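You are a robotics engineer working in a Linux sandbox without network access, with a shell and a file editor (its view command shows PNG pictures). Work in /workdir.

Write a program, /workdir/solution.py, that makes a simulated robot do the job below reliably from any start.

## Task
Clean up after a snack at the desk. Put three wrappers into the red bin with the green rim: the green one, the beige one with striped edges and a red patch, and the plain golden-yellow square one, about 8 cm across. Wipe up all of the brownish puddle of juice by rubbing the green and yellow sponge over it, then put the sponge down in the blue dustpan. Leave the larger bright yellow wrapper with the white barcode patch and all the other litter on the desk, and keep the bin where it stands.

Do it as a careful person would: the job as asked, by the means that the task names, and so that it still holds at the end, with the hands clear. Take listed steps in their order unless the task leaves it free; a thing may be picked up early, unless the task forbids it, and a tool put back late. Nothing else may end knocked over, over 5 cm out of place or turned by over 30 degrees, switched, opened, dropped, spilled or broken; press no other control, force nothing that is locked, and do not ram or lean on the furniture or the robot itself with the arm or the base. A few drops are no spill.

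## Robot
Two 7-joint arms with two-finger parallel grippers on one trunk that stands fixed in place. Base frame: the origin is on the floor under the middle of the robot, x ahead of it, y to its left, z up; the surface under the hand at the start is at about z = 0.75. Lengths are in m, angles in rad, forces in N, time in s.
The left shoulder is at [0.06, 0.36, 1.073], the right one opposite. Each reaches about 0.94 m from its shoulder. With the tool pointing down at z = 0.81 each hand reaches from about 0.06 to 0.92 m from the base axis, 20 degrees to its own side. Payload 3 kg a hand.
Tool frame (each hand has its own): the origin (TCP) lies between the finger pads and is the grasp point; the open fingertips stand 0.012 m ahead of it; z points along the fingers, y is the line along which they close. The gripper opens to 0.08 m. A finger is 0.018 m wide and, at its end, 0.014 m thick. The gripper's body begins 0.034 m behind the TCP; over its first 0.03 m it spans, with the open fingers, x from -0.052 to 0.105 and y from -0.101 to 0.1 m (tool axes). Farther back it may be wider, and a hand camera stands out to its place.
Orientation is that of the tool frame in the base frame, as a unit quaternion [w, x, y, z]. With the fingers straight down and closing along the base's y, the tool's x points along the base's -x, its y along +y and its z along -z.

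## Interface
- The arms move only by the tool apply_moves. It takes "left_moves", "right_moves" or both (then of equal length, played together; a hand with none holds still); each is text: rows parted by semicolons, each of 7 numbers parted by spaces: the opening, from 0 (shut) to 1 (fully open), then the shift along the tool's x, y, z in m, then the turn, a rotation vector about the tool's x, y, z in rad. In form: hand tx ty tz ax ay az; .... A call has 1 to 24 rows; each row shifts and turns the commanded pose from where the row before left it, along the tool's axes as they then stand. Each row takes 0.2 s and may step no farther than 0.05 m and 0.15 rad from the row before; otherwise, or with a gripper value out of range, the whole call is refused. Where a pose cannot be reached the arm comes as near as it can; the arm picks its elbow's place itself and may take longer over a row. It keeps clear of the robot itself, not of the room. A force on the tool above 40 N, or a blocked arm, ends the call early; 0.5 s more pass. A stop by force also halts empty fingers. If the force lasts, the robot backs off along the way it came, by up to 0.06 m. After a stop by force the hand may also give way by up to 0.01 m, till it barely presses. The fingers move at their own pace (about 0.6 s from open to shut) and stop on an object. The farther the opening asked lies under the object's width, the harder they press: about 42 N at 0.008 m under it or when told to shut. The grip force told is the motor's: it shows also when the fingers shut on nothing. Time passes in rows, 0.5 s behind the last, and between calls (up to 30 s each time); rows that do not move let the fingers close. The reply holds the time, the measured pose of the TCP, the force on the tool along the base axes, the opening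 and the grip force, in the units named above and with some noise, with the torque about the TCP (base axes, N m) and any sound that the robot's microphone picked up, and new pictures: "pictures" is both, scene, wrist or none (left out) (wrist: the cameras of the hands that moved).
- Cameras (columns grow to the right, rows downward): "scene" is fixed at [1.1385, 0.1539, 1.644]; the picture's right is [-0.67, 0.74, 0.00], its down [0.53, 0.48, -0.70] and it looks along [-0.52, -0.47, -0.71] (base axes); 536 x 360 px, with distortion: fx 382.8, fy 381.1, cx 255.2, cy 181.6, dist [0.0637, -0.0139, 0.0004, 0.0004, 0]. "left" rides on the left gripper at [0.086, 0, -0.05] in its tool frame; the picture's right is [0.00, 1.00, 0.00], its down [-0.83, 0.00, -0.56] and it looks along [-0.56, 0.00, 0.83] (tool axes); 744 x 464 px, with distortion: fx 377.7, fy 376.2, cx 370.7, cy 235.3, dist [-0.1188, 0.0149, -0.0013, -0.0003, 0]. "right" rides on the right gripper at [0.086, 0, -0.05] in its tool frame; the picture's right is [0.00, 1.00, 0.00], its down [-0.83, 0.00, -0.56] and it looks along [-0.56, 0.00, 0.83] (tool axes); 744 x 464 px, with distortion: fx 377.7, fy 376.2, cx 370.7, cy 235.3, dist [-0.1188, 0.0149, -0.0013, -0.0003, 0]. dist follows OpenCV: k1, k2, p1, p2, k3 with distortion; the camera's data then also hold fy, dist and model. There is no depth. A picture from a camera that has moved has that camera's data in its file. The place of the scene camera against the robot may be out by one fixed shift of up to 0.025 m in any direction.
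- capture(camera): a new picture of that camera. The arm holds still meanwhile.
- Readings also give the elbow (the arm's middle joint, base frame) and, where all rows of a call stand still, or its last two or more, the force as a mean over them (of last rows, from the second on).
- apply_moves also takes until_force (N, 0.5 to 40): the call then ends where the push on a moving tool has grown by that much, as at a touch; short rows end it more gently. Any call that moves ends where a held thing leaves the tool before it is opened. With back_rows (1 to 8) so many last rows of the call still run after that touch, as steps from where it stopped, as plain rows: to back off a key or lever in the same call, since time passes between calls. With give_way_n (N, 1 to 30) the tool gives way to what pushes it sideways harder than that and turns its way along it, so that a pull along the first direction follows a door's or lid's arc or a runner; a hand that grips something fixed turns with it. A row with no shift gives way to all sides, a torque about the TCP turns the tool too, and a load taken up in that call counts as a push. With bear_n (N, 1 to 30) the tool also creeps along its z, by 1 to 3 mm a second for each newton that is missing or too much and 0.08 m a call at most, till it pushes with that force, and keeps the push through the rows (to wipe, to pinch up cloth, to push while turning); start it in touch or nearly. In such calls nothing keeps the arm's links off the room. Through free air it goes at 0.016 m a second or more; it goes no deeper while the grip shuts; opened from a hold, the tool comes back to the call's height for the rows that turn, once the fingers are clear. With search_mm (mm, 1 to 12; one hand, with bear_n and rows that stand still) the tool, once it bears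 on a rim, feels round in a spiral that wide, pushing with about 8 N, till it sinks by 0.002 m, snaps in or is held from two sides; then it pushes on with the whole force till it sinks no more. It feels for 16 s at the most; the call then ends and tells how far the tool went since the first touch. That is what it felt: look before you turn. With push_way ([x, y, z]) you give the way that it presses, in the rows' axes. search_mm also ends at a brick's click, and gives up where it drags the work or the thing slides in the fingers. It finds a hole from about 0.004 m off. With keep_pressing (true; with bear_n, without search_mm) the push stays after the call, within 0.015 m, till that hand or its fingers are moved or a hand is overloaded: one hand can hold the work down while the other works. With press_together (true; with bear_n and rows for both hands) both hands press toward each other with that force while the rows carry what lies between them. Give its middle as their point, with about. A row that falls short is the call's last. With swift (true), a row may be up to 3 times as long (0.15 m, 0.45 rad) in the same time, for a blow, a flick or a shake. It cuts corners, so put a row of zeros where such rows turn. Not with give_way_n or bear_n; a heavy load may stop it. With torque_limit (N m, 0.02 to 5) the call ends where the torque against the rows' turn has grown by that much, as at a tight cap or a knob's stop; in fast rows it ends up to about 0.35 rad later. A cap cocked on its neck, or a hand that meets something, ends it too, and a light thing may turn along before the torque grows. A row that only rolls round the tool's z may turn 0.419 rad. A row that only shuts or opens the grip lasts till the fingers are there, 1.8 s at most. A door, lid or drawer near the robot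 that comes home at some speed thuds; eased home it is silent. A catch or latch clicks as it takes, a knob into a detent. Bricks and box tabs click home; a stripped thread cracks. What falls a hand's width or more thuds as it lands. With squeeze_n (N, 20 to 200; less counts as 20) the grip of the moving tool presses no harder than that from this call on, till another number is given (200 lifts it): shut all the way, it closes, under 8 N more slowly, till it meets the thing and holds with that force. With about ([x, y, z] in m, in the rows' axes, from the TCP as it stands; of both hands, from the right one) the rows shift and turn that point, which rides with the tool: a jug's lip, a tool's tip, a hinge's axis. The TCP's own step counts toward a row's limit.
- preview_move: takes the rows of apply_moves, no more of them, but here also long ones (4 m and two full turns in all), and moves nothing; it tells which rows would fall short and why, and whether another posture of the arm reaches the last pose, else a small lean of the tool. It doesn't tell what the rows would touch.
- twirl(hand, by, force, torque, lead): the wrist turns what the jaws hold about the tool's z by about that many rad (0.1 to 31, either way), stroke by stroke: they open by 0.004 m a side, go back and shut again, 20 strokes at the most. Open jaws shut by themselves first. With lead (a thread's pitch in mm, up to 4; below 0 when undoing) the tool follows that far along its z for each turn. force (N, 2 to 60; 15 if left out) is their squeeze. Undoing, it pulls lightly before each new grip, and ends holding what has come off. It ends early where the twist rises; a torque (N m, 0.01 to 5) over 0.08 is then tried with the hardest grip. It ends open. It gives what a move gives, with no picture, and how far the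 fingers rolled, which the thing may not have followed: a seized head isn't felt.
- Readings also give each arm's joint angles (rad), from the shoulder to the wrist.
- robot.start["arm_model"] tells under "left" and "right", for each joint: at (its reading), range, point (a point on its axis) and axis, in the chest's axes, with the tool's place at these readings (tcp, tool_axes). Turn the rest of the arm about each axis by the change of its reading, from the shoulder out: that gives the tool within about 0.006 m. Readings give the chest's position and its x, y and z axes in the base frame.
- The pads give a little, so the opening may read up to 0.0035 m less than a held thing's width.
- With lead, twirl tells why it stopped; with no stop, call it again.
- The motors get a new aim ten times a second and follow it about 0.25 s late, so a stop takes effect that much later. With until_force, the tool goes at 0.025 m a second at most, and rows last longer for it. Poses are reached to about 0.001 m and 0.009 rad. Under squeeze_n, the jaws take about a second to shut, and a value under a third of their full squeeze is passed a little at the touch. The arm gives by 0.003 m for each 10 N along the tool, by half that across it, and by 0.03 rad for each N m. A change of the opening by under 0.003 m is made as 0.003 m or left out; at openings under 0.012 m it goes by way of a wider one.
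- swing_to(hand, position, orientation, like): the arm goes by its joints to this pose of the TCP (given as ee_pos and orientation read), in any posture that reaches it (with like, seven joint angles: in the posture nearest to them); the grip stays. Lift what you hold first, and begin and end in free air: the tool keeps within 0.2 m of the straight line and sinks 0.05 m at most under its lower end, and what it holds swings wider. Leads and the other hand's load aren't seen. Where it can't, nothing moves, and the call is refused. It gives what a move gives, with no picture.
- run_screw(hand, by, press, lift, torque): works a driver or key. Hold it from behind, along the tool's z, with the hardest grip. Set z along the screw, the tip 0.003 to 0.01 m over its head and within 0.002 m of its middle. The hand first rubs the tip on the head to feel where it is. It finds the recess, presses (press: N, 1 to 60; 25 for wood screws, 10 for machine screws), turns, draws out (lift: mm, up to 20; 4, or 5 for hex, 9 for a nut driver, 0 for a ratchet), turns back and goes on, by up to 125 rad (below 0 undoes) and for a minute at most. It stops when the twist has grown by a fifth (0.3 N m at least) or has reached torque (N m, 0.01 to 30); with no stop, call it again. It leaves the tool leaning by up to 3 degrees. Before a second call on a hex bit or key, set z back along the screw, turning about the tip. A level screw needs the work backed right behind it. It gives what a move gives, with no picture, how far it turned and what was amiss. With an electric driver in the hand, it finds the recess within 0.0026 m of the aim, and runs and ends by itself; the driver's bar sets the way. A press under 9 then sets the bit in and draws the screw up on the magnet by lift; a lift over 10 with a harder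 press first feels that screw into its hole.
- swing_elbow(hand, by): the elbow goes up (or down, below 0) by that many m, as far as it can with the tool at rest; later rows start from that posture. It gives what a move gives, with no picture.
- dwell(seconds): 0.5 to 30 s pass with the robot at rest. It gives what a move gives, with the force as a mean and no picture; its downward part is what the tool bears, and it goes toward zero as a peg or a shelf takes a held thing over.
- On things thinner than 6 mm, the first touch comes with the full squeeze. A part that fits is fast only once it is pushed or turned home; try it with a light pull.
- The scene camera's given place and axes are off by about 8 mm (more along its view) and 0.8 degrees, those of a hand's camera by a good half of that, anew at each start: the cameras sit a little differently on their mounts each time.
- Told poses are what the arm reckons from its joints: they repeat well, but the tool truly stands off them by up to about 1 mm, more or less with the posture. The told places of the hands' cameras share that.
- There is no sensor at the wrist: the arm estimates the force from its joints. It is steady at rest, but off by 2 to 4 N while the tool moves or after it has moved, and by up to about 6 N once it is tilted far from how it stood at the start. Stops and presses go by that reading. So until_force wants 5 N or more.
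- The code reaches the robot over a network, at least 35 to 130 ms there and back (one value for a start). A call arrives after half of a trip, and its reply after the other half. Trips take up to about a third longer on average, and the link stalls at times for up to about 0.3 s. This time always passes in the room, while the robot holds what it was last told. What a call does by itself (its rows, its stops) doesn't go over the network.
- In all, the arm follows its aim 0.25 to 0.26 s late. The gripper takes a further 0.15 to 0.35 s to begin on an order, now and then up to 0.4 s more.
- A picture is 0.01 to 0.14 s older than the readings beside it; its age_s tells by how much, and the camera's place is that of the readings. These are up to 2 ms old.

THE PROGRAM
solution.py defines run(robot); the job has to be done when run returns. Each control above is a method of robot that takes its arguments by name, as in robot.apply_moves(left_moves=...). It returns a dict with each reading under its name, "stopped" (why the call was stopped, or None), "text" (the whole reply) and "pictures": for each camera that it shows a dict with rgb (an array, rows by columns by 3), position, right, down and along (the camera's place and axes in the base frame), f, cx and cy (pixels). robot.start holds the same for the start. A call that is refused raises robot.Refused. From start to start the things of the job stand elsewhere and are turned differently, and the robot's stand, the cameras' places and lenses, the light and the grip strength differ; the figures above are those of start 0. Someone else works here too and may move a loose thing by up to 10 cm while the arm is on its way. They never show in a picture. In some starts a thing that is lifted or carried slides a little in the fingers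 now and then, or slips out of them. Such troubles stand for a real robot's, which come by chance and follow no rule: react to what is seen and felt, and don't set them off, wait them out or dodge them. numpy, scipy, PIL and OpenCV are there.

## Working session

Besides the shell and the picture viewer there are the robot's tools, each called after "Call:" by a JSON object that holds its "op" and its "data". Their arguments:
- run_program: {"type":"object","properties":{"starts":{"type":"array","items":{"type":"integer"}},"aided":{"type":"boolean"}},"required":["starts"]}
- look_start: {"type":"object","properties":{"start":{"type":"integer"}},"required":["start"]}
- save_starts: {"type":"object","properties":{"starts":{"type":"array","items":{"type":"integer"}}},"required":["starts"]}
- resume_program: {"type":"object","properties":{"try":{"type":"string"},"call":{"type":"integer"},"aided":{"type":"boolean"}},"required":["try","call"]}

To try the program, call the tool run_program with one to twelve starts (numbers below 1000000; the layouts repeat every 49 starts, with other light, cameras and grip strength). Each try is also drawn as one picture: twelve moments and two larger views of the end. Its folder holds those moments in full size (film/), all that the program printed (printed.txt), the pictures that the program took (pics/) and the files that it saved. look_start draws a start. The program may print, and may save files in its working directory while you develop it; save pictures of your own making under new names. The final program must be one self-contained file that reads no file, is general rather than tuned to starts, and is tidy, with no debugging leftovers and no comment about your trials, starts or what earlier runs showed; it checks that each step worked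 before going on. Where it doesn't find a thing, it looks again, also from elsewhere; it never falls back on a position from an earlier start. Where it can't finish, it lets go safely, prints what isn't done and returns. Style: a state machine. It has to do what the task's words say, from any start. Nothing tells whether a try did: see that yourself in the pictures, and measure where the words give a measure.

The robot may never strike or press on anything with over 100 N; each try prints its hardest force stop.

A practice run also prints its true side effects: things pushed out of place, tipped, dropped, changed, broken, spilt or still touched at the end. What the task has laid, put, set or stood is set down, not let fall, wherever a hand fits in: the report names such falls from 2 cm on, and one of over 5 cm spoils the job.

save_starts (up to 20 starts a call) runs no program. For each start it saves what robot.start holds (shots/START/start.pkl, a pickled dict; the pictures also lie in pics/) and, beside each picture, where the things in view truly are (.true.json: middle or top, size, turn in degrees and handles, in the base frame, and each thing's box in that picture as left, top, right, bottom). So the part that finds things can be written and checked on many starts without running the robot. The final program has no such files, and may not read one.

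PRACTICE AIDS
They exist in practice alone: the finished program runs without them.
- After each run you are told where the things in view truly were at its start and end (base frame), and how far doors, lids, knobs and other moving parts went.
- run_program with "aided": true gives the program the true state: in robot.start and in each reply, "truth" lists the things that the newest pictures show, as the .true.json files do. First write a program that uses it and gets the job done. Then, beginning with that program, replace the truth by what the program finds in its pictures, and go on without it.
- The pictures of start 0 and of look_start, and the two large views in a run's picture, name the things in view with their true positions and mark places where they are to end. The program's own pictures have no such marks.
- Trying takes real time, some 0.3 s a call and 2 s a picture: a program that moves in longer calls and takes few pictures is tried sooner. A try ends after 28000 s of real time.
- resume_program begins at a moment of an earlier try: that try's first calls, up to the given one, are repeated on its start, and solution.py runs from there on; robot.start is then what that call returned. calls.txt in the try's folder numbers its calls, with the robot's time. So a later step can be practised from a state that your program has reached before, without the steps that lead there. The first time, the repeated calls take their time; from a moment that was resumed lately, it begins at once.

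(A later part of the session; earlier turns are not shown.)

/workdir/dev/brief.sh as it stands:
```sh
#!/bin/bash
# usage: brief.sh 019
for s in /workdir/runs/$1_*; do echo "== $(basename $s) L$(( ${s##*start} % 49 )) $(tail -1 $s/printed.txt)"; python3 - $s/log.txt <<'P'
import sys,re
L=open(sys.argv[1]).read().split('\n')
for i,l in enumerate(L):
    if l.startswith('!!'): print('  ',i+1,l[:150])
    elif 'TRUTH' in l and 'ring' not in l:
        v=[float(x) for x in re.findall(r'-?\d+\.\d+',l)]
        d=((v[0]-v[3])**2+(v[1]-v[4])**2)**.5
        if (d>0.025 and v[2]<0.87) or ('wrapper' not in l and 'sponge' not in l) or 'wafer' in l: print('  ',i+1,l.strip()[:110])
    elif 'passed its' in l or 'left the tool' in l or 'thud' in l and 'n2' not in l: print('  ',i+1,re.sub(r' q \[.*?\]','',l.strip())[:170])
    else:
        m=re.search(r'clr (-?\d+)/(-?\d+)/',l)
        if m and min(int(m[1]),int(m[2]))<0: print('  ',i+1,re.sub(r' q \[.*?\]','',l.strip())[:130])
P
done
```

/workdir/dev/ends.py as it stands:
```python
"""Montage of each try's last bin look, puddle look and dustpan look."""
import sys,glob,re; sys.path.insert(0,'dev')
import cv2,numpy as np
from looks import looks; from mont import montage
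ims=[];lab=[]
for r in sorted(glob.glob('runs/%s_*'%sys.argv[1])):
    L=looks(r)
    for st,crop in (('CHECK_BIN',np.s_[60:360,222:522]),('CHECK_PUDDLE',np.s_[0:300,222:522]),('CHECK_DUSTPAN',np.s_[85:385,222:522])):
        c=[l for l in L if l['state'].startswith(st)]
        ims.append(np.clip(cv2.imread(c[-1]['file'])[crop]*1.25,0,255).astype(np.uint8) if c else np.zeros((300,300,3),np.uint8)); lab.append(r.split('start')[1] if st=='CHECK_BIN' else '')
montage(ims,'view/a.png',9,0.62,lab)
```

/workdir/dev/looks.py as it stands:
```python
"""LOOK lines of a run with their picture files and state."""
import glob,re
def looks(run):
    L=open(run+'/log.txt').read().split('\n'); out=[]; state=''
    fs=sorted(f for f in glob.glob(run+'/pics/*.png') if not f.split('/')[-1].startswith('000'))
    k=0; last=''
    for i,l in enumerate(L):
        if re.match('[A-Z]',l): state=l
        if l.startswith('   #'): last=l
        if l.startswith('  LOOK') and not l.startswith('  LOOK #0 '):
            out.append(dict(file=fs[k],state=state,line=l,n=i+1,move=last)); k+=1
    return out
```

View /workdir/view/a.png

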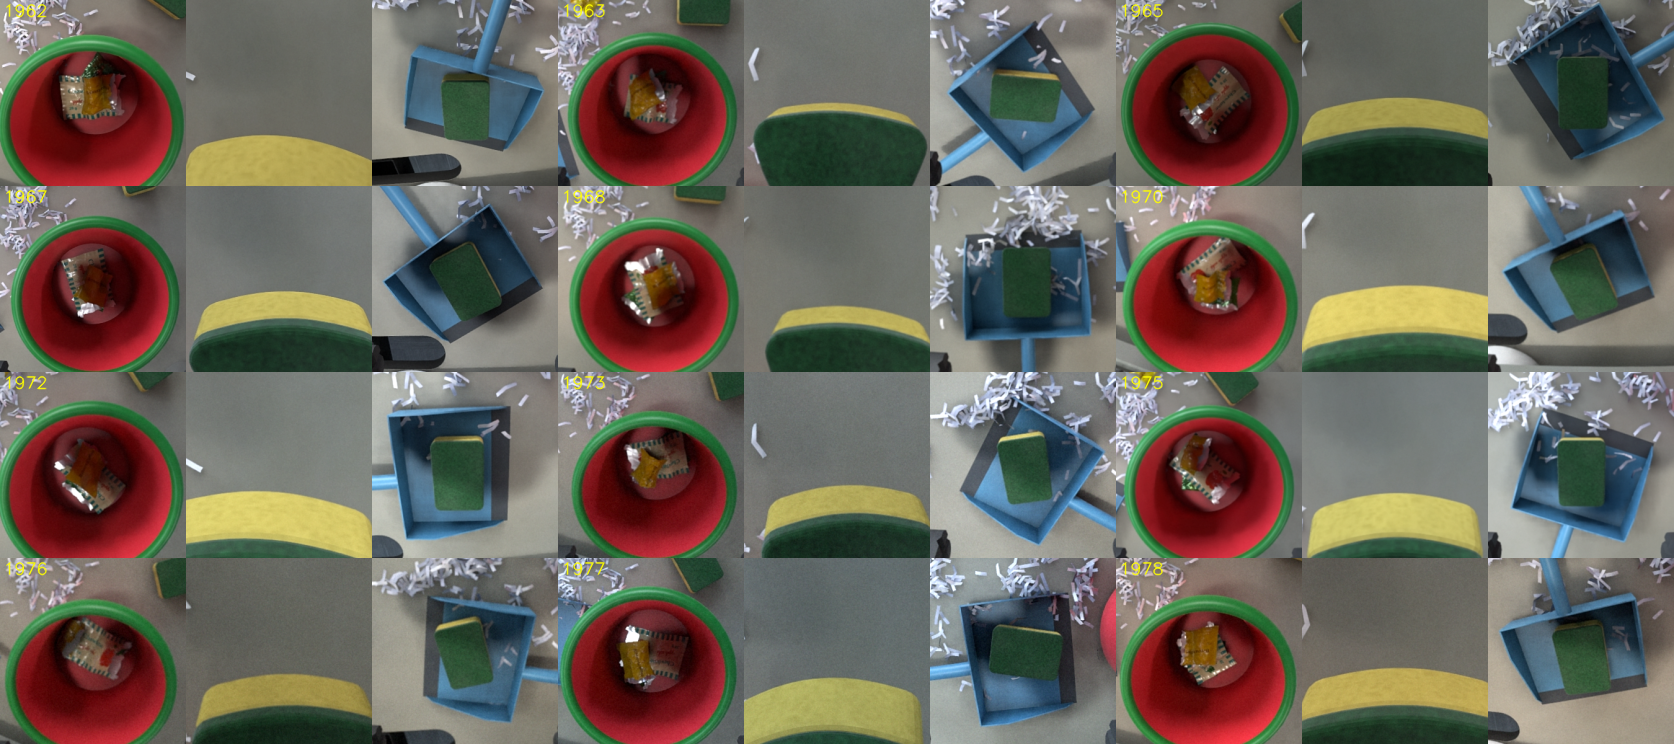

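Call:
{"op": "run_program", "data": {"starts": [1961,1966,1971,1974,1980,1981,1982,1985,1987,1988,1991,1996]}}

```text
start 1961: the program ran to its end; ended at 197 s after 86 calls; force stops 0; side effects: none; picture: runs/022_start1961/film.png
truly, at the start (base frame, m): toffee wrapper middle [0.271, -0.08, 0.757], turned 16.0 degrees; red bin middle [0.68, -0.25, 0.849], turned -90.0 degrees; pea snack wrapper middle [0.482, -0.065, 0.755], turned 86.0 degrees; cake wrapper middle [0.659, 0.016, 0.754], turned 88.0 degrees; sponge middle [0.509, -0.197, 0.766]; desk dustpan middle [0.84, -0.544, 0.778], turned -114.0 degrees; green bin ring middle [0.68, -0.25, 0.938], turned -90.0 degrees; wafer wrapper middle [0.42, -0.393, 0.756], turned -39.0 degrees
truly, at the end (base frame, m): red bin middle [0.68, -0.25, 0.849], turned -90.0 degrees; pea snack wrapper middle [0.665, -0.276, 0.76]; cake wrapper middle [0.696, -0.242, 0.765]; sponge middle [0.842, -0.49, 0.769], turned -152.0 degrees; desk dustpan middle [0.84, -0.544, 0.778], turned -114.0 degrees; green bin ring middle [0.68, -0.25, 0.938], turned -90.0 degrees
t=197 calls=86 cpu=25

start 1966: the program ran to its end; ended at 240 s after 103 calls; force stops 0; side effects: none; picture: runs/022_start1966/film.png
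truly, at the start (base frame, m): toffee wrapper middle [0.632, 0.319, 0.757], turned -129.0 degrees; red bin middle [0.93, 0.05, 0.849], turned -90.0 degrees; pea snack wrapper middle [0.757, 0.301, 0.755], turned 36.0 degrees; cake wrapper middle [0.916, 0.251, 0.754], turned -158.0 degrees; sponge middle [0.724, 0.124, 0.766]; desk dustpan middle [0.956, -0.268, 0.778], turned -89.0 degrees
truly, at the end (base frame, m): toffee wrapper middle [0.903, 0.039, 0.77]; red bin middle [0.93, 0.05, 0.849], turned -90.0 degrees; pea snack wrapper middle [0.946, 0.088, 0.763]; cake wrapper middle [0.931, 0.042, 0.761]; sponge middle [0.934, -0.218, 0.769], turned -1.0 degrees; desk dustpan middle [0.956, -0.268, 0.778], turned -89.0 degrees
TAKE_SPONGE: the sponge is badly gripped
t=240 calls=103 cpu=30

start 1971: the program ran to its end; ended at 193 s after 89 calls; force stops 0; side effects: none; picture: runs/022_start1971/film.png
truly, at the start (base frame, m): toffee wrapper middle [0.308, 0.033, 0.757], turned 12.0 degrees; red bin middle [0.68, -0.25, 0.849], turned -90.0 degrees; pea snack wrapper middle [0.548, -0.045, 0.755], turned 129.0 degrees; cake wrapper middle [0.736, -0.013, 0.754], turned 149.0 degrees; sponge middle [0.497, -0.18, 0.766]; desk dustpan middle [0.707, -0.507, 0.778], turned -86.0 degrees; green bin ring middle [0.68, -0.25, 0.938], turned -90.0 degrees; wafer wrapper middle [0.42, -0.393, 0.756], turned -39.0 degrees
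truly, at the end (base frame, m): toffee wrapper middle [0.706, -0.23, 0.774]; red bin middle [0.68, -0.25, 0.849], turned -90.0 degrees; pea snack wrapper middle [0.68, -0.263, 0.758]; cake wrapper middle [0.678, -0.242, 0.763]; sponge middle [0.701, -0.458, 0.769]; desk dustpan middle [0.707, -0.507, 0.778], turned -86.0 degrees; green bin ring middle [0.68, -0.25, 0.938], turned -90.0 degrees; wafer wrapper middle [0.42, -0.393, 0.756], turned -39.0 degrees
t=193 calls=89 cpu=26

start 1974: the program ran to its end; ended at 189 s after 86 calls; force stops 2, the hardest at 45 N; side effects: none; picture: runs/022_start1974/film.png
truly, at the start (base frame, m): toffee wrapper middle [0.333, -0.065, 0.757], turned 117.0 degrees; red bin middle [0.746, -0.298, 0.849], turned -91.0 degrees; pea snack wrapper middle [0.53, -0.07, 0.755], turned -107.0 degrees; cake wrapper middle [0.827, -0.096, 0.754], turned -59.0 degrees; sponge middle [0.511, -0.27, 0.766]; desk dustpan middle [0.793, -0.589, 0.778], turned 111.0 degrees; green bin ring middle [0.746, -0.298, 0.938], turned -91.0 degrees
truly, at the end (base frame, m): toffee wrapper middle [0.734, -0.283, 0.78]; red bin middle [0.746, -0.298, 0.849], turned -91.0 degrees; pea snack wrapper middle [0.755, -0.303, 0.758]; cake wrapper middle [0.742, -0.297, 0.764]; sponge middle [0.807, -0.637, 0.769], turned 112.0 degrees; desk dustpan middle [0.793, -0.589, 0.778], turned 111.0 degrees
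t=189 calls=86 cpu=25

start 1980: the program ran to its end; ended at 189 s after 85 calls; force stops 0; side effects: none; picture: runs/022_start1980/film.png
truly, at the start (base frame, m): toffee wrapper middle [0.296, -0.034, 0.757], turned -114.0 degrees; red bin middle [0.747, -0.279, 0.849], turned 175.0 degrees; pea snack wrapper middle [0.502, -0.017, 0.755], turned 13.0 degrees; cake wrapper middle [0.832, -0.044, 0.754], turned -121.0 degrees; sponge middle [0.525, -0.227, 0.766]; desk dustpan middle [0.879, -0.613, 0.778], turned -149.0 degrees; green bin ring middle [0.747, -0.279, 0.938], turned 175.0 degrees
truly, at the end (base frame, m): red bin middle [0.747, -0.279, 0.849], turned 175.0 degrees; pea snack wrapper middle [0.719, -0.268, 0.758]; cake wrapper middle [0.748, -0.278, 0.762]; sponge middle [0.907, -0.571, 0.769], turned 1.0 degrees; desk dustpan middle [0.878, -0.61, 0.778], turned -150.0 degrees
t=189 calls=85 cpu=25

start 1981: the program ran to its end; ended at 213 s after 97 calls; force stops 0; side effects: none; picture: runs/022_start1981/film.png
truly, at the start (base frame, m): toffee wrapper middle [0.43, 0.026, 0.757], turned 64.0 degrees; red bin middle [0.83, -0.262, 0.849], turned 86.0 degrees; pea snack wrapper middle [0.596, -0.05, 0.755], turned -132.0 degrees; cake wrapper middle [0.881, -0.072, 0.754], turned 180.0 degrees; sponge middle [0.598, -0.208, 0.766]; desk dustpan middle [0.851, -0.56, 0.778], turned 25.0 degrees
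truly, at the end (base frame, m): toffee wrapper middle [0.835, -0.259, 0.773]; red bin middle [0.83, -0.262, 0.849], turned 86.0 degrees; pea snack wrapper middle [0.866, -0.273, 0.758]; cake wrapper middle [0.833, -0.259, 0.761]; sponge middle [0.799, -0.577, 0.769], turned 15.0 degrees; desk dustpan middle [0.851, -0.56, 0.778], turned 25.0 degrees
DISCARD_WRAPPER: there is no clear way for the arm
t=213 calls=97 cpu=29

start 1982: the program ran to its end; ended at 191 s after 86 calls; force stops 0; side effects: none; picture: runs/022_start1982/film.png
truly, at the start (base frame, m): toffee wrapper middle [0.474, -0.094, 0.757], turned 77.0 degrees; red bin middle [0.786, -0.235, 0.849], turned -113.0 degrees; pea snack wrapper middle [0.731, -0.012, 0.755], turned -40.0 degrees; cake wrapper middle [0.858, 0.014, 0.754], turned -101.0 degrees; sponge middle [0.57, -0.216, 0.766]; desk dustpan middle [0.876, -0.56, 0.778], turned 110.0 degrees; green bin ring middle [0.786, -0.235, 0.938], turned -113.0 degrees
truly, at the end (base frame, m): toffee wrapper middle [0.769, -0.237, 0.774]; red bin middle [0.786, -0.235, 0.849], turned -113.0 degrees; pea snack wrapper middle [0.788, -0.257, 0.759]; cake wrapper middle [0.797, -0.239, 0.764]; sponge middle [0.874, -0.616, 0.769], turned 139.0 degrees; desk dustpan middle [0.876, -0.56, 0.778], turned 110.0 degrees
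t=191 calls=86 cpu=24

start 1985: the program ran to its end; ended at 201 s after 87 calls; force stops 0; side effects: none; picture: runs/022_start1985/film.png
truly, at the start (base frame, m): toffee wrapper middle [0.258, -0.065, 0.757], turned -123.0 degrees; red bin middle [0.68, -0.25, 0.849], turned -90.0 degrees; pea snack wrapper middle [0.588, -0.075, 0.755], turned 75.0 degrees; cake wrapper middle [0.756, -0.052, 0.754], turned 162.0 degrees; sponge middle [0.507, -0.219, 0.766]; desk dustpan middle [0.813, -0.543, 0.778], turned 176.0 degrees; green bin ring middle [0.68, -0.25, 0.938], turned -90.0 degrees; wafer wrapper middle [0.42, -0.393, 0.756], turned -39.0 degrees
truly, at the end (base frame, m): toffee wrapper middle [0.681, -0.267, 0.778]; red bin middle [0.68, -0.25, 0.849], turned -90.0 degrees; pea snack wrapper middle [0.653, -0.241, 0.758]; cake wrapper middle [0.689, -0.256, 0.762]; sponge middle [0.851, -0.546, 0.769], turned -174.0 degrees; desk dustpan middle [0.813, -0.543, 0.778], turned 176.0 degrees; green bin ring middle [0.68, -0.25, 0.938], turned -90.0 degrees
t=201 calls=87 cpu=26

start 1987: the program ran to its end; ended at 193 s after 85 calls; force stops 0; side effects: none; picture: runs/022_start1987/film.png
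truly, at the start (base frame, m): toffee wrapper middle [0.329, -0.043, 0.757], turned -180.0 degrees; red bin middle [0.728, -0.273, 0.849], turned 82.0 degrees; pea snack wrapper middle [0.462, -0.008, 0.755], turned -170.0 degrees; cake wrapper middle [0.744, -0.05, 0.754], turned -148.0 degrees; sponge middle [0.46, -0.146, 0.766]; desk dustpan middle [0.824, -0.54, 0.778], turned 167.0 degrees
truly, at the end (base frame, m): toffee wrapper middle [0.738, -0.278, 0.779]; red bin middle [0.728, -0.273, 0.849], turned 82.0 degrees; pea snack wrapper middle [0.765, -0.282, 0.758]; cake wrapper middle [0.725, -0.265, 0.769]; sponge middle [0.858, -0.559, 0.769], turned -1.0 degrees; desk dustpan middle [0.824, -0.54, 0.778], turned 167.0 degrees
t=193 calls=85 cpu=25

start 1988: the program ran to its end; ended at 331 s after 154 calls; force stops 0; side effects: none; picture: runs/022_start1988/film.png
truly, at the start (base frame, m): toffee wrapper middle [0.329, -0.035, 0.757], turned 33.0 degrees; red bin middle [0.785, -0.234, 0.849], turned -86.0 degrees; pea snack wrapper middle [0.517, -0.045, 0.755], turned -138.0 degrees; cake wrapper middle [0.775, -0.002, 0.754], turned 54.0 degrees; sponge middle [0.569, -0.174, 0.766]; desk dustpan middle [0.867, -0.466, 0.778], turned 178.0 degrees; green bin ring middle [0.785, -0.234, 0.938], turned -86.0 degrees; pink star cap middle [0.978, -0.084, 0.994], turned -90.0 degrees; wafer wrapper middle [0.47, -0.393, 0.756], turned -39.0 degrees
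truly, at the end (base frame, m): toffee wrapper middle [0.783, -0.221, 0.783]; red bin middle [0.785, -0.234, 0.849], turned -86.0 degrees; pea snack wrapper middle [0.811, -0.264, 0.758]; cake wrapper middle [0.796, -0.221, 0.765]; sponge middle [0.456, -0.121, 0.766], turned 36.0 degrees; desk dustpan middle [0.867, -0.466, 0.778], turned 178.0 degrees
CHECK_PUDDLE: the arm fell short
CHECK_PUDDLE: the arm fell short
CHECK_PUDDLE: the arm fell short
CHECK_PUDDLE: the arm fell short
CHECK_PUDDLE: the arm fell short
RECOVER: the arm fell short
RECOVER: the arm fell short
RECOVER: the arm fell short
RECOVER: the arm fell short
RECOVER: the arm fell short
RECOVER: the arm fell short
RECOVER: the arm fell short
RECOVER: the arm fell short
Not done: the puddle is not wiped up.
Not done: the sponge is not in the dustpan.
t=331 calls=154 cpu=25

start 1991: the program ran to its end; ended at 239 s after 109 calls; force stops 0; side effects: none; picture: runs/022_start1991/film.png
truly, at the start (base frame, m): toffee wrapper middle [0.318, -0.013, 0.757], turned -126.0 degrees; red bin middle [0.68, -0.25, 0.849], turned -90.0 degrees; pea snack wrapper middle [0.561, -0.035, 0.755], turned 29.0 degrees; cake wrapper middle [0.734, 0.01, 0.754], turned -135.0 degrees; sponge middle [0.501, -0.212, 0.766]; desk dustpan middle [0.748, -0.54, 0.778], turned -13.0 degrees; green bin ring middle [0.68, -0.25, 0.938], turned -90.0 degrees
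truly, at the end (base frame, m): red bin middle [0.68, -0.25, 0.849], turned -90.0 degrees; pea snack wrapper middle [0.683, -0.258, 0.759]; cake wrapper middle [0.683, -0.252, 0.765]; sponge middle [0.699, -0.53, 0.769], turned 178.0 degrees; desk dustpan middle [0.748, -0.54, 0.778], turned -13.0 degrees; green bin ring middle [0.68, -0.25, 0.938], turned -90.0 degrees; wafer wrapper middle [0.42, -0.393, 0.756], turned -39.0 degrees
CHECK_BIN: the golden wrapper does not show in the bin
t=238 calls=109 cpu=33

start 1996: the program ran to its end; ended at 192 s after 85 calls; force stops 0; side effects: none; picture: runs/022_start1996/film.png
truly, at the start (base frame, m): toffee wrapper middle [0.44, -0.067, 0.757], turned -23.0 degrees; red bin middle [0.71, -0.245, 0.849], turned -16.0 degrees; pea snack wrapper middle [0.57, 0.028, 0.755], turned -143.0 degrees; cake wrapper middle [0.754, -0.008, 0.754], turned 70.0 degrees; sponge middle [0.53, -0.19, 0.766]; desk dustpan middle [0.748, -0.577, 0.778], turned 76.0 degrees; green bin ring middle [0.71, -0.245, 0.938], turned -16.0 degrees; wafer wrapper middle [0.47, -0.393, 0.756], turned -39.0 degrees
truly, at the end (base frame, m): toffee wrapper middle [0.726, -0.213, 0.772]; red bin middle [0.71, -0.245, 0.849], turned -16.0 degrees; pea snack wrapper middle [0.736, -0.249, 0.758]; cake wrapper middle [0.72, -0.25, 0.763]; sponge middle [0.731, -0.63, 0.769], turned 87.0 degrees; desk dustpan middle [0.748, -0.577, 0.778], turned 76.0 degrees
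t=192 calls=85 cpu=24
```

```bash
cd /workdir; sed -i "s/if m and min(int(m\[1\]),int(m\[2\]))<0:/if m and min(int(m[1]),int(m[2]))<0 and not ('0.77' in l and 'w0.0[0-3]' not in l and int(m[1])>-10):/; s/or 'left the tool' in l or/or 'left the tool' in l and 'squeeze_n' not in l or/" dev/brief.sh; dev/brief.sh 022; python3 dev/ends.py 022
```

```text
== 022_start1961 L1 t=197 calls=86 cpu=25
== 022_start1966 L6 t=240 calls=103 cpu=30
   109 !! TROUBLE take_sponge Trouble('the sponge is badly gripped')
== 022_start1971 L11 t=193 calls=89 cpu=26
== 022_start1974 L14 t=189 calls=86 cpu=25
   75 #44 t91.7 r n2 [0.335 -0.063 0.762 0.413 -0.002 -0.002] F [-1 -0 -1] w0.0403 g0 clr 46/99/99 {'bear_n': 4, 'squeeze_n': 20} stopped in row 1: passed its limit at 45 N
   76 #45 t93.1 r n2 [0.335 -0.063 0.763 0.413 -0.002 -0.000] F [-0 -2 -2] w0.0046 g0 clr 47/99/99 {'bear_n': 4, 'squeeze_n': 20} stopped in row 2: passed its limit at 40 N
== 022_start1980 L20 t=189 calls=85 cpu=25
== 022_start1981 L21 t=213 calls=97 cpu=29
   52 !! TROUBLE discard_wrapper OutOfReach('there is no clear way for the arm')
== 022_start1982 L22 t=191 calls=86 cpu=24
== 022_start1985 L25 t=201 calls=87 cpu=26
== 022_start1987 L27 t=193 calls=85 cpu=25
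== 022_start1988 L28 t=331 calls=154 cpu=25
   123 !! TROUBLE check_puddle Trouble('the arm fell short')
   140 !! TROUBLE check_puddle Trouble('the arm fell short')
   159 !! TROUBLE check_puddle Trouble('the arm fell short')
   178 !! TROUBLE check_puddle Trouble('the arm fell short')
   195 !! TROUBLE check_puddle Trouble('the arm fell short')
   200 !! TROUBLE recover Trouble('the arm fell short')
   205 !! TROUBLE recover Trouble('the arm fell short')
   210 !! TROUBLE recover Trouble('the arm fell short')
   215 !! TROUBLE recover Trouble('the arm fell short')
   220 !! TROUBLE recover Trouble('the arm fell short')
   225 !! TROUBLE recover Trouble('the arm fell short')
   230 !! TROUBLE recover Trouble('the arm fell short')
   235 !! TROUBLE recover Trouble('the arm fell short')
== 022_start1991 L31 t=238 calls=109 cpu=33
   92 !! TROUBLE check_bin Trouble('the golden wrapper does not show in the bin')
== 022_start1996 L36 t=192 calls=85 cpu=24
```

View /workdir/view/a.png

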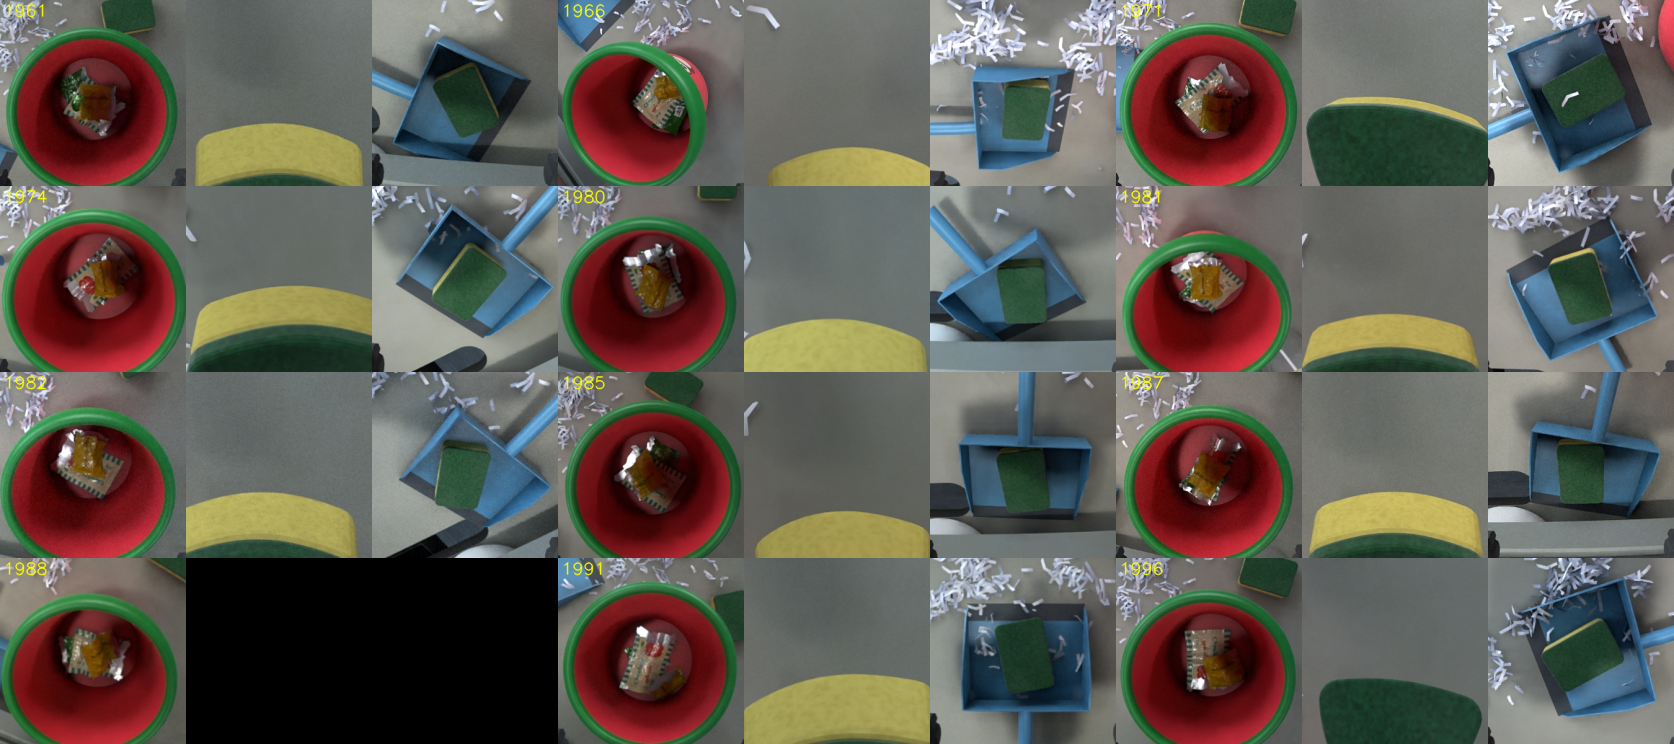

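```bash
cd /workdir; sed -n '98,128p;193,203p' runs/022_start1988/log.txt | cut -c1-210; tail -12 runs/022_start1988/log.txt | cut -c1-210
```

```text
  LOOK #58 right eye [0.36 -0.24 1.10] | rail0.949, sponge[0.567 -0.175], large[0.464 -0.386], puddle[0.399 -0.230]
  plan_sponge_grip r cost 0.7 [0.566 -0.176 0.776 1.430 0.133 0.304] {'lean': 0.319, 'offset': 0.005, 'roll': -0.089} 0.3s
  plan_hover r cost 0.3 [0.546 -0.172 0.884 1.430 0.133 0.304] {'x': -0.02, 'y': 0.003, 'z': 0.108} 0.2s
   #59 t124.1 r n16 [0.547 -0.172 0.885 1.429 0.136 0.307] F [-1 0 -1] w0.0799 g0 clr 28/99/99 q [0.1 0.2 0.3 2.4 0.6 0.3 -1.6]  
  LOOK #60 right eye [0.53 -0.27 0.90] | rail0.949, sponge[0.569 -0.175]
  plan_sponge_grip r cost 0.8 [0.569 -0.179 0.776 1.429 0.147 0.303] {'lean': 0.32, 'offset': 0.004, 'roll': -0.103} 0.3s
   #61 t126.3 r n5 [0.569 -0.179 0.801 1.432 0.148 0.299] F [-1 1 -1] w0.0799 g0 clr 2/99/99 q [0.0 0.5 0.3 2.3 0.6 0.2 -1.8]  
   #62 t128.3 r n7 [0.569 -0.180 0.776 1.432 0.148 0.299] F [-1 0 -1] w0.0799 g0 clr -9/99/99 q [0.0 0.5 0.4 2.3 0.7 0.1 -1.8] {'until_force': 5} 
   #63 t130.4 r n2 [0.569 -0.179 0.778 1.424 0.151 0.308] F [-0 2 1] w0.0348 g9 clr 0/99/99 q [-0.0 0.5 0.4 2.3 0.7 0.1 -1.8] {'squeeze_n': 200} stopped in row 2: the held thing left the tool
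   #64 t131.3 r n2 [0.569 -0.179 0.778 1.424 0.151 0.308] F [0 2 0] w0.0344 g9 clr 0/99/99 q [-0.0 0.5 0.4 2.3 0.7 0.1 -1.8] {'squeeze_n': 200} 
   #65 t132.3 r n2 [0.569 -0.179 0.803 1.421 0.153 0.306] F [-1 1 -2] w0.0340 g8 clr 14/99/99 q [0.0 0.5 0.4 2.3 0.7 0.1 -1.8]  
WIPE puddle t132
  plan_wipe r cost 0.7 [0.398 -0.234 0.776 1.376 0.062 0.314] {} 0.3s
   #66 t135.0 r n9 [0.399 -0.235 0.801 1.381 0.063 0.315] F [0 1 -2] w0.0340 g8 clr 57/99/99 q [-0.5 0.2 0.9 2.8 1.2 0.1 -2.2]  
   #67 t137.3 r n9 [0.398 -0.233 0.774 1.374 0.067 0.315] F [-0 1 3] w0.0344 g10 clr 36/99/99 q [-0.5 0.5 0.9 2.7 1.3 -0.1 -2.4] {'until_force': 12} 
   #68 t142.7 r n24 [0.403 -0.217 0.773 1.373 0.063 0.306] F [3 -0 4] w0.0344 g9 clr 36/99/99 q [-0.5 0.5 0.9 2.7 1.2 -0.1 -2.2]  
   #69 t148.0 r n24 [0.399 -0.216 0.771 1.374 0.052 0.320] F [-4 1 4] w0.0344 g9 clr 33/99/99 q [-0.4 0.5 0.9 2.7 1.3 -0.1 -2.3]  
   #70 t153.4 r n24 [0.404 -0.216 0.774 1.377 0.072 0.314] F [1 1 3] w0.0344 g9 clr 35/99/99 q [-0.5 0.5 0.9 2.7 1.2 -0.1 -2.3]  
   #71 t158.8 r n24 [0.400 -0.216 0.772 1.379 0.062 0.314] F [-3 1 2] w0.0344 g9 clr 34/99/99 q [-0.6 0.7 1.1 2.5 1.8 -0.3 -2.9]  
   #72 t159.7 r n2 [0.400 -0.216 0.797 1.379 0.056 0.314] F [-1 1 -2] w0.0340 g9 clr 56/99/99 q [-0.7 0.7 1.2 2.5 1.9 -0.4 -3.1]  
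CHECK_PUDDLE puddle t160
  plan_look r cost 0.1 [0.464 -0.195 0.873 0.505 -0.183 -0.100] {'ahead': -0.209, 'aside': 0.002, 'further': 0.998} 0.2s
   #73 t162.5 r n11 [0.428 -0.207 0.831 0.975 -0.044 0.131] F [-1 1 -1] w0.0340 g9 clr 99/91/99 q [-0.2 0.5 0.6 2.1 2.9 -0.6 -3.5]   right hand out of reach, approached as far as the arm can: row 6 (row 6: join
   #74 t163.5 r n6 [0.429 -0.206 0.835 0.937 -0.037 0.113] F [-0 2 0] w0.0340 g9 clr 99/95/99 q [-0.2 0.5 0.6 2.1 2.9 -0.6 -3.5]   right hand out of reach, approached as far as the arm can: row 1 (row 1: joint 
   #75 t164.2 r n6 [0.429 -0.207 0.835 0.922 -0.034 0.113] F [-0 1 0] w0.0340 g8 clr 99/95/99 q [-0.2 0.5 0.6 2.1 2.9 -0.6 -3.5]   right hand out of reach, approached as far as the arm can: row 1 (row 1: joint 
!! TROUBLE check_puddle Trouble('the arm fell short')
RECOVER puddle t164
   #76 t165.3 r n2 [0.427 -0.207 0.849 0.924 -0.014 0.114] F [-1 2 -1] w0.0340 g8 clr 99/99/99 q [-0.2 0.5 0.6 2.2 2.9 -0.6 -3.5]  
WIPE puddle t165
  plan_wipe r cost 0.8 [0.398 -0.234 0.776 1.376 0.062 0.314] {} 0.3s
   #77 t167.4 r n6 [0.398 -0.233 0.802 1.373 0.048 0.312] F [0 2 -2] w0.0340 g8 clr 59/99/99 q [-0.7 0.6 1.0 2.4 2.5 -0.3 -3.7]  
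   #122 t294.5 r n3 [0.417 -0.190 0.835 1.221 -0.020 0.057] F [-2 0 -1] w0.0340 g8 clr 99/99/99 q [-0.0 0.5 0.5 2.2 2.8 -0.6 -3.6]   right hand out of reach, approached as far as the arm can: row 1 (row 1: join
   #123 t295.2 r n3 [0.417 -0.190 0.835 1.221 -0.020 0.057] F [-1 0 -1] w0.0340 g8 clr 99/99/99 q [-0.0 0.5 0.5 2.2 2.8 -0.6 -3.6]   right hand out of reach, approached as far as the arm can: row 1 (row 1: join
!! TROUBLE check_puddle Trouble('the arm fell short')
RECOVER puddle t295
   #124 t296.2 r n2 [0.416 -0.190 0.842 1.224 -0.017 0.066] F [-1 1 -2] w0.0340 g9 clr 99/99/99 q [-0.0 0.5 0.5 2.2 2.8 -0.6 -3.7]   right hand out of reach, approached as far as the arm can: row 2 (row 2: join
   #125 t296.9 r n1 [0.417 -0.190 0.843 1.223 -0.009 0.062] F [-1 1 -1] w0.0340 g8 clr 99/99/99 q [-0.0 0.5 0.5 2.2 2.8 -0.6 -3.6]   right hand out of reach, approached as far as the arm can: row 1 (row 1: join
   #126 t297.7 r n1 [0.416 -0.190 0.844 1.223 -0.009 0.062] F [-1 1 -1] w0.0340 g8 clr 99/99/99 q [-0.0 0.5 0.5 2.2 2.8 -0.6 -3.6]   right hand out of reach, approached as far as the arm can: row 1 (row 1: join
!! TROUBLE recover Trouble('the arm fell short')
RECOVER puddle t298
   #127 t298.6 r n2 [0.415 -0.191 0.851 1.224 -0.004 0.068] F [-0 1 -1] w0.0340 g8 clr 99/99/99 q [-0.0 0.4 0.5 2.2 2.8 -0.6 -3.7]   right hand out of reach, approached as far as the arm can: row 2 (row 2: join
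   #128 t299.4 r n1 [0.414 -0.191 0.853 1.223 0.002 0.063] F [-1 2 -1] w0.0340 g8 clr 99/99/99 q [-0.0 0.4 0.5 2.2 2.8 -0.6 -3.7]   right hand out of reach, approached as far as the arm can: row 1 (row 1: joint
!! TROUBLE recover Trouble('the arm fell short')
FINISH puddle t315
SET_ASIDE puddle t315
  plan_set_aside r cost 0.5 [0.454 -0.123 0.776 0.594 0.266 0.179] {'x': 0.05, 'y': 0.073} 0.5s
  plan_hover r cost 0.1 [0.457 -0.121 0.886 0.594 0.266 0.179] {'x': 0.003, 'y': 0.002, 'z': 0.11} 0.2s
   #148 t317.7 r n7 [0.457 -0.121 0.886 0.596 0.263 0.175] F [0 0 -2] w0.0340 g8 clr 99/99/99 q [0.0 0.4 0.7 2.2 2.5 -0.4 -2.6]  
   #149 t318.9 r n3 [0.454 -0.123 0.801 0.586 0.272 0.183] F [-0 0 -2] w0.0340 g8 clr 62/99/99 q [0.4 0.4 0.3 2.3 2.3 -0.2 -2.3]  
   #150 t321.4 r n9 [0.453 -0.123 0.776 0.599 0.267 0.177] F [-0 -1 2] w0.0344 g9 clr 38/99/99 q [0.6 0.5 0.1 2.2 2.3 -0.1 -2.2] {'until_force': 5} stopped in row 9: touch
   #151 t323.2 r n2 [0.453 -0.124 0.775 0.594 0.263 0.177] F [-1 -0 -2] w0.0795 g0 clr 37/99/99 q [0.6 0.5 0.1 2.2 2.3 -0.1 -2.2]  
   #152 t324.1 r n2 [0.453 -0.123 0.804 0.594 0.263 0.177] F [-0 1 -2] w0.0795 g0 clr 66/99/99 q [0.4 0.4 0.3 2.3 2.3 -0.2 -2.2]  
   #153 t325.1 r n2 [0.453 -0.123 0.803 0.594 0.263 0.177] F [-1 1 -2] w0.0795 g0 clr 65/99/99 q [0.4 0.4 0.3 2.3 2.2 -0.2 -2.2]  
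   #154 t331.1 r n15 [0.382 -0.430 1.200 0.002 -0.002 -0.004] F [-1 1 -2] w0.0795 g0 clr 99/99/99 q [0.2 -0.8 -0.3 2.4 -0.2 1.5 0.0]  
```

```bash
cd /workdir; echo 1966; sed -n '96,128p' runs/022_start1966/log.txt | sed 's/ q \[[^]]*\]//' | cut -c1-190; echo 1981; sed -n '38,80p' runs/022_start1981/log.txt | sed 's/ q \[[^]]*\]//' | cut -c1-170; echo 1991; grep -n DEBUG runs/022_start1991/log.txt; echo 1980; tail -16 runs/022_start1980/log.txt | sed 's/ q \[[^]]*\]//' | cut -c1-190
```

```text
1966
  LOOK #57 right eye [0.55 0.02 1.09] | rail1.158, dustpan[0.950 -0.217] part, sponge[0.721 0.123], large[0.665 -0.087], puddle[0.598 0.068]
  plan_sponge_grip r cost 2.9 [0.721 0.123 0.776 1.807 -0.045 0.471] {'lean': 0.469, 'offset': -0.001, 'roll': -0.067} 0.3s
  plan_hover r cost 0.5 [0.686 0.130 0.892 1.807 -0.045 0.471] {'x': -0.035, 'y': 0.007, 'z': 0.116} 0.3s
   #58 t135.0 r n16 [0.686 0.131 0.892 1.811 -0.047 0.470] F [0 1 -1] w0.0801 g0 clr 28/99/99  
  LOOK #59 right eye [0.71 0.03 0.90] | rail1.158, sponge[0.723 0.120] part, puddle[0.601 0.086] part
  plan_sponge_grip r cost 3.2 [0.721 0.125 0.776 1.808 -0.035 0.467] {'lean': 0.463, 'offset': -0.005, 'roll': -0.075} 0.3s
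   #60 t137.3 r n3 [0.654 0.177 0.846 1.806 -0.044 0.469] F [-1 0 -0] w0.0801 g0 clr 55/99/99  
   #61 t139.0 r n5 [0.722 0.125 0.801 1.810 -0.041 0.464] F [-0 -0 -2] w0.0801 g0 clr 4/39/38  
   #62 t141.0 r n7 [0.721 0.125 0.776 1.811 -0.038 0.471] F [-0 -1 -1] w0.0801 g0 clr -7/33/32 {'until_force': 5} 
   #63 t142.6 r n2 [0.722 0.125 0.777 1.811 -0.033 0.472] F [0 -1 2] w0.0350 g8 clr -0/33/33 {'squeeze_n': 200} 
   #64 t143.6 r n2 [0.721 0.124 0.800 1.808 -0.035 0.472] F [-1 1 -1] w0.0524 g3 clr 4/40/40  
   #65 t145.6 r n7 [0.722 0.126 0.778 1.811 -0.035 0.472] F [-2 1 2] w0.0348 g9 clr 6/33/33 {'until_force': 5} 
   #66 t147.2 r n2 [0.721 0.126 0.776 1.804 -0.033 0.469] F [-1 0 0] w0.0799 g0 clr 8/33/33  
!! TROUBLE take_sponge Trouble('the sponge is badly gripped')
RECOVER puddle t147
   #67 t148.2 r n2 [0.721 0.126 0.776 1.804 -0.033 0.469] F [-1 0 0] w0.0799 g0 clr 8/33/33  
   #68 t149.3 r n2 [0.722 0.126 0.791 1.804 -0.033 0.469] F [1 -0 -0] w0.0799 g0 clr 5/37/37  
SURVEY puddle t149
   #69 t150.7 r n3 [0.672 0.125 0.791 1.804 -0.031 0.469] F [-0 1 -0] w0.0799 g0 clr 35/99/99  
   #70 t155.7 r n22 [0.381 -0.430 1.202 -0.004 0.006 0.002] F [1 -1 -1] w0.0799 g0 clr 99/99/99  
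  plan_look l cost 0.1 [0.763 0.081 1.250 0.192 0.312 -0.070] {'ahead': 0.293, 'aside': -0.129, 'further': 1.031} 0.2s
   #71 t160.5 l n15 [0.761 0.080 1.251 0.185 0.313 -0.072] F [-0 1 -0] w0.0796 g0 clr 99/99/99  
  LOOK #72 left eye [0.67 0.07 1.27] | rail1.158, bin[0.932 0.048], tumbler[1.193 0.216], dustpan[0.954 -0.218]
TAKE_SPONGE puddle t160
   #73 t164.7 l n15 [0.378 0.431 1.199 -0.000 0.002 -0.004] F [0 0 0] w0.0796 g0 clr 99/99/99  
  plan_look r cost 0.7 [0.837 -0.243 1.037 0.977 0.126 -0.308] {'ahead': -0.184, 'aside': -0.277, 'further': 1.044} 0.3s
   #74 t168.9 r n15 [0.835 -0.242 1.032 0.983 0.117 -0.312] F [0 -2 -0] w0.0799 g0 clr 99/99/99  
  LOOK #75 right eye [0.78 -0.30 1.10] | rail1.158, dustpan[0.952 -0.219], large[0.672 -0.092] part
  plan_look r cost 0.1 [0.585 0.082 1.018 1.231 -0.094 -0.466] {'ahead': -0.471, 'aside': -0.067, 'further': 0.985} 0.3s
   #76 t172.8 r n12 [0.585 0.082 1.018 1.236 -0.089 -0.467] F [-1 -1 -1] w0.0799 g0 clr 99/99/99  
  LOOK #77 right eye [0.57 0.03 1.10] | rail1.158, dustpan[0.952 -0.219] part, sponge[0.676 0.110], large[0.665 -0.088], puddle[0.599 0.067]
  plan_sponge_grip r cost 0.1 [0.680 0.099 0.776 1.936 -0.115 0.303] {'lean': 0.324, 'offset': 0.011, 'roll': -0.001} 0.3s
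  plan_hover r cost 0.1 [0.676 0.101 0.887 1.936 -0.115 0.303] {'x': -0.004, 'y': 0.001, 'z': 0.111} 0.2s
1981
  plan_pinch r cost 4.1 [0.861 -0.061 0.766 -0.241 0.451 -0.111] {'lean': 0.464, 'ahead': -0.021, 'aside': 0.005} 0.4s
  plan_pinch l cost 115.8 [0.848 -0.049 0.767 -3.553 0.477 -0.208] {'lean': -0.52, 'ahead': 0.039, 'aside': -0.006} 0.4s
  plan_hover r cost 0.5 [0.850 -0.022 0.873 -0.241 0.451 -0.111] {'x': -0.011, 'y': 0.039, 'z': 0.107} 0.3s
   #21 t46.9 r n9 [0.801 -0.027 1.005 -0.241 0.454 -0.112] F [-3 0 1] w0.0800 g0 clr 87/99/99  
   #22 t49.0 r n8 [0.851 -0.022 0.873 -0.239 0.452 -0.109] F [-3 0 2] w0.0800 g0 clr 27/99/99  
  LOOK #23 right eye [0.75 0.00 0.88] | rail0.998, beige[0.884 -0.067]
  plan_pinch r cost 3.8 [0.860 -0.059 0.766 -0.213 0.457 -0.099] {'lean': 0.467, 'ahead': -0.02, 'aside': 0.002} 0.4s
   #24 t51.3 r n3 [0.811 -0.009 0.792 -0.216 0.459 -0.096] F [-3 -0 2] w0.0800 g0 clr 36/94/99  
   #25 t52.6 r n4 [0.860 -0.059 0.791 -0.212 0.448 -0.096] F [-1 0 2] w0.0800 g0 clr 11/36/42  
   #26 t55.2 r n15 [0.861 -0.059 0.766 -0.212 0.456 -0.103] F [-1 -0 4] w0.0800 g0 clr 10/36/40 {'until_force': 5} stopped in row 10: touch
   #27 t59.0 r n2 [0.860 -0.059 0.767 -0.212 0.464 -0.102] F [-2 0 3] w0.0016 g23 clr 10/35/41 {'bear_n': 4, 'squeeze_n': 20} 
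   #28 t59.9 r n2 [0.860 -0.059 0.791 -0.212 0.462 -0.102] F [-2 -0 0] w0.0016 g22 clr 12/38/43  
DISCARD_WRAPPER beige wrapper t60
  plan_look r cost 0.4 [0.821 -0.268 1.135 -0.048 0.111 0.042] {'ahead': 0.109, 'aside': 0.047, 'further': 1.01} 0.2s
!! TROUBLE discard_wrapper OutOfReach('there is no clear way for the arm')
SET_ASIDE beige wrapper t60
  plan_set_aside r cost 1.1 [0.485 -0.059 0.775 0.666 0.000 0.000] {'x': -0.374, 'y': -0.0} 0.5s
  plan_hover r cost 0.1 [0.485 -0.059 0.885 0.666 0.000 0.000] {'x': -0.0, 'y': -0.0, 'z': 0.11} 0.2s
   #29 t63.7 r n4 [0.810 -0.009 0.792 -0.214 0.464 -0.105] F [-0 -0 0] w0.0016 g22 clr 35/94/99  
   #30 t66.5 r n11 [0.486 -0.060 0.885 0.666 -0.003 0.001] F [0 -0 1] w0.0016 g22 clr 99/99/99  
   #31 t67.7 r n3 [0.485 -0.059 0.801 0.668 -0.001 0.002] F [-2 0 3] w0.0016 g22 clr 64/99/99  
   #32 t70.2 r n10 [0.485 -0.059 0.772 0.666 -0.003 0.003] F [0 -0 3] w0.0016 g22 clr 43/99/99 {'until_force': 5} 
   #33 t71.8 r n2 [0.485 -0.059 0.772 0.666 -0.003 0.003] F [0 -0 2] w0.0798 g0 clr 43/99/99  
   #34 t72.7 r n2 [0.485 -0.059 0.800 0.668 -0.003 0.003] F [-0 -0 1] w0.0798 g0 clr 63/99/99  
SURVEY beige wrapper t73
  plan_look r cost 0.1 [0.732 -0.167 1.277 -0.294 0.156 0.021] {'ahead': 0.143, 'aside': 0.065, 'further': 0.984} 0.2s
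   #35 t76.7 r n16 [0.731 -0.167 1.278 -0.298 0.158 0.015] F [0 -1 0] w0.0798 g0 clr 99/99/99  
  LOOK #36 right eye [0.64 -0.14 1.31] | rail1.000, bin[0.824 -0.256], tumbler[1.030 -0.081], dustpan[0.798 -0.566]
PINCH_WRAPPER beige wrapper t77
  plan_look r cost 0.0 [0.501 -0.062 1.021 -0.099 -0.497 0.053] {'ahead': -0.5, 'aside': 0.003, 'further': 0.994} 0.3s
   #37 t80.3 r n11 [0.500 -0.061 1.021 -0.095 -0.500 0.054] F [0 -2 1] w0.0798 g0 clr 99/99/99  
  LOOK #38 right eye [0.44 -0.05 1.11] | rail1.000, large[0.513 -0.377], golden[0.430 0.026], beige[0.502 -0.018], puddle[0.447 -0.225]
  plan_pinch r cost 0.0 [0.502 -0.017 0.764 -0.093 0.009 -0.001] {'lean': 0.009, 'ahead': 0.0, 'aside': 0.001} 0.3s
  plan_hover r cost 0.0 [0.502 -0.017 0.874 -0.093 0.009 -0.001] {'x': 0.0, 'y': 0.0, 'z': 0.11} 0.2s
   #39 t82.8 r n5 [0.503 -0.017 0.874 -0.096 0.006 -0.004] F [-2 0 3] w0.0798 g0 clr 99/99/99  
  LOOK #40 right eye [0.41 -0.01 0.92] | rail1.000, sponge[0.593 -0.201] part, beige[0.502 -0.017]
  plan_pinch r cost 0.0 [0.502 -0.016 0.764 -0.088 -0.006 0.001] {'lean': -0.006, 'ahead': -0.0, 'aside': 0.001} 0.3s
   #41 t84.8 r n3 [0.502 -0.017 0.789 -0.086 -0.004 0.000] F [-1 -0 1] w0.0798 g0 clr 73/99/99  
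   #42 t87.4 r n15 [0.502 -0.016 0.765 -0.086 -0.004 0.000] F [-1 -0 3] w0.0798 g0 clr 48/99/99 {'until_force': 5} stopped in row 11: touch
   #43 t91.9 r n2 [0.501 -0.016 0.765 -0.086 -0.002 0.000] F [-2 0 5] w0.0016 g20 clr 49/99/99 {'bear_n': 4, 'squeeze_n': 20} 
   #44 t92.8 r n2 [0.502 -0.017 0.789 -0.086 -0.004 -0.002] F [-1 1 0] w0.0016 g20 clr 73/99/99  
DISCARD_WRAPPER beige wrapper t93
  plan_look r cost 0.3 [0.822 -0.292 1.131 -0.546 0.096 0.131] {'ahead': 0.014, 'aside': 0.162, 'further': 1.004} 0.2s
1991
38:  DEBUG [0.0, 7.6, 0.0, 170.9, 2.4, 0.0, 0.2, 0.0, 0.4, 0.0, 0.0, 0.0]
64:  DEBUG [0.0, 10.5, 0.0, 161.4, 0.4, 0.2, 0.1, 3.5, 1.8, 0.0, 0.4, 3.2]
93:  DEBUG [0.0, 14.2, 0.0, 156.5, 0.3, 0.3, 0.0, 3.8, 2.0, 0.0, 0.3, 4.0]
130:  DEBUG [0.0, 16.6, 0.1, 140.2, 0.5, 0.2, 0.1, 6.0, 11.6, 0.0, 0.4, 5.9]
161:  DEBUG (0, 10, 1022)
1980
   #75 t170.5 r n8 [0.621 -0.461 0.935 0.333 -0.203 -0.059] F [-2 1 0] w0.0340 g8 clr 44/99/99  
   #76 t172.7 r n8 [0.873 -0.561 1.001 -0.073 0.269 -0.110] F [-2 0 -0] w0.0340 g9 clr 99/99/99  
  LOOK #77 right eye [0.78 -0.55 1.02] | rail0.950, dustpan[0.920 -0.586] part
  plan_stow r cost 5.9 [0.893 -0.574 0.782 0.064 0.371 -0.010] {'x': 0.006, 'y': -0.02, 'tilt': 0.062, 'roll': -0.034, 'offset': 0.012} 0.5s
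  plan_hover r cost 0.4 [0.858 -0.569 0.890 0.064 0.371 -0.010] {'x': -0.035, 'y': 0.005, 'z': 0.108} 0.3s
   #78 t175.6 r n6 [0.859 -0.569 0.890 0.065 0.375 -0.010] F [-0 -0 1] w0.0340 g8 clr 71/97/86  
   #79 t177.2 r n5 [0.892 -0.574 0.808 0.065 0.373 -0.008] F [-1 1 4] w0.0340 g8 clr 18/46/34  
   #80 t179.6 r n9 [0.893 -0.573 0.779 0.059 0.369 -0.017] F [1 -2 4] w0.0343 g9 clr 0/35/25 {'until_force': 5} 
   #81 t181.1 r n2 [0.893 -0.573 0.778 0.059 0.369 -0.017] F [1 -0 2] w0.0745 g0 clr -0/35/25  
   #82 t182.2 r n2 [0.893 -0.573 0.806 0.059 0.367 -0.017] F [0 1 0] w0.0745 g0 clr 13/42/32  
CHECK_DUSTPAN sponge t182
  plan_look r cost 0.6 [0.799 -0.549 1.003 -0.068 -0.084 -0.064] {'ahead': -0.08, 'aside': -0.07, 'further': 1.05} 0.4s
   #83 t185.6 r n11 [0.798 -0.550 1.003 -0.068 -0.082 -0.063] F [2 -0 3] w0.0799 g0 clr 99/99/99  
  LOOK #84 right eye [0.72 -0.54 1.06] | rail0.950, dustpan[0.917 -0.584], sponge[0.905 -0.570]
FINISH sponge t186
   #85 t189.4 r n14 [0.380 -0.434 1.201 0.004 0.006 0.004] F [0 1 1] w0.0799 g0 clr 99/99/99  
```

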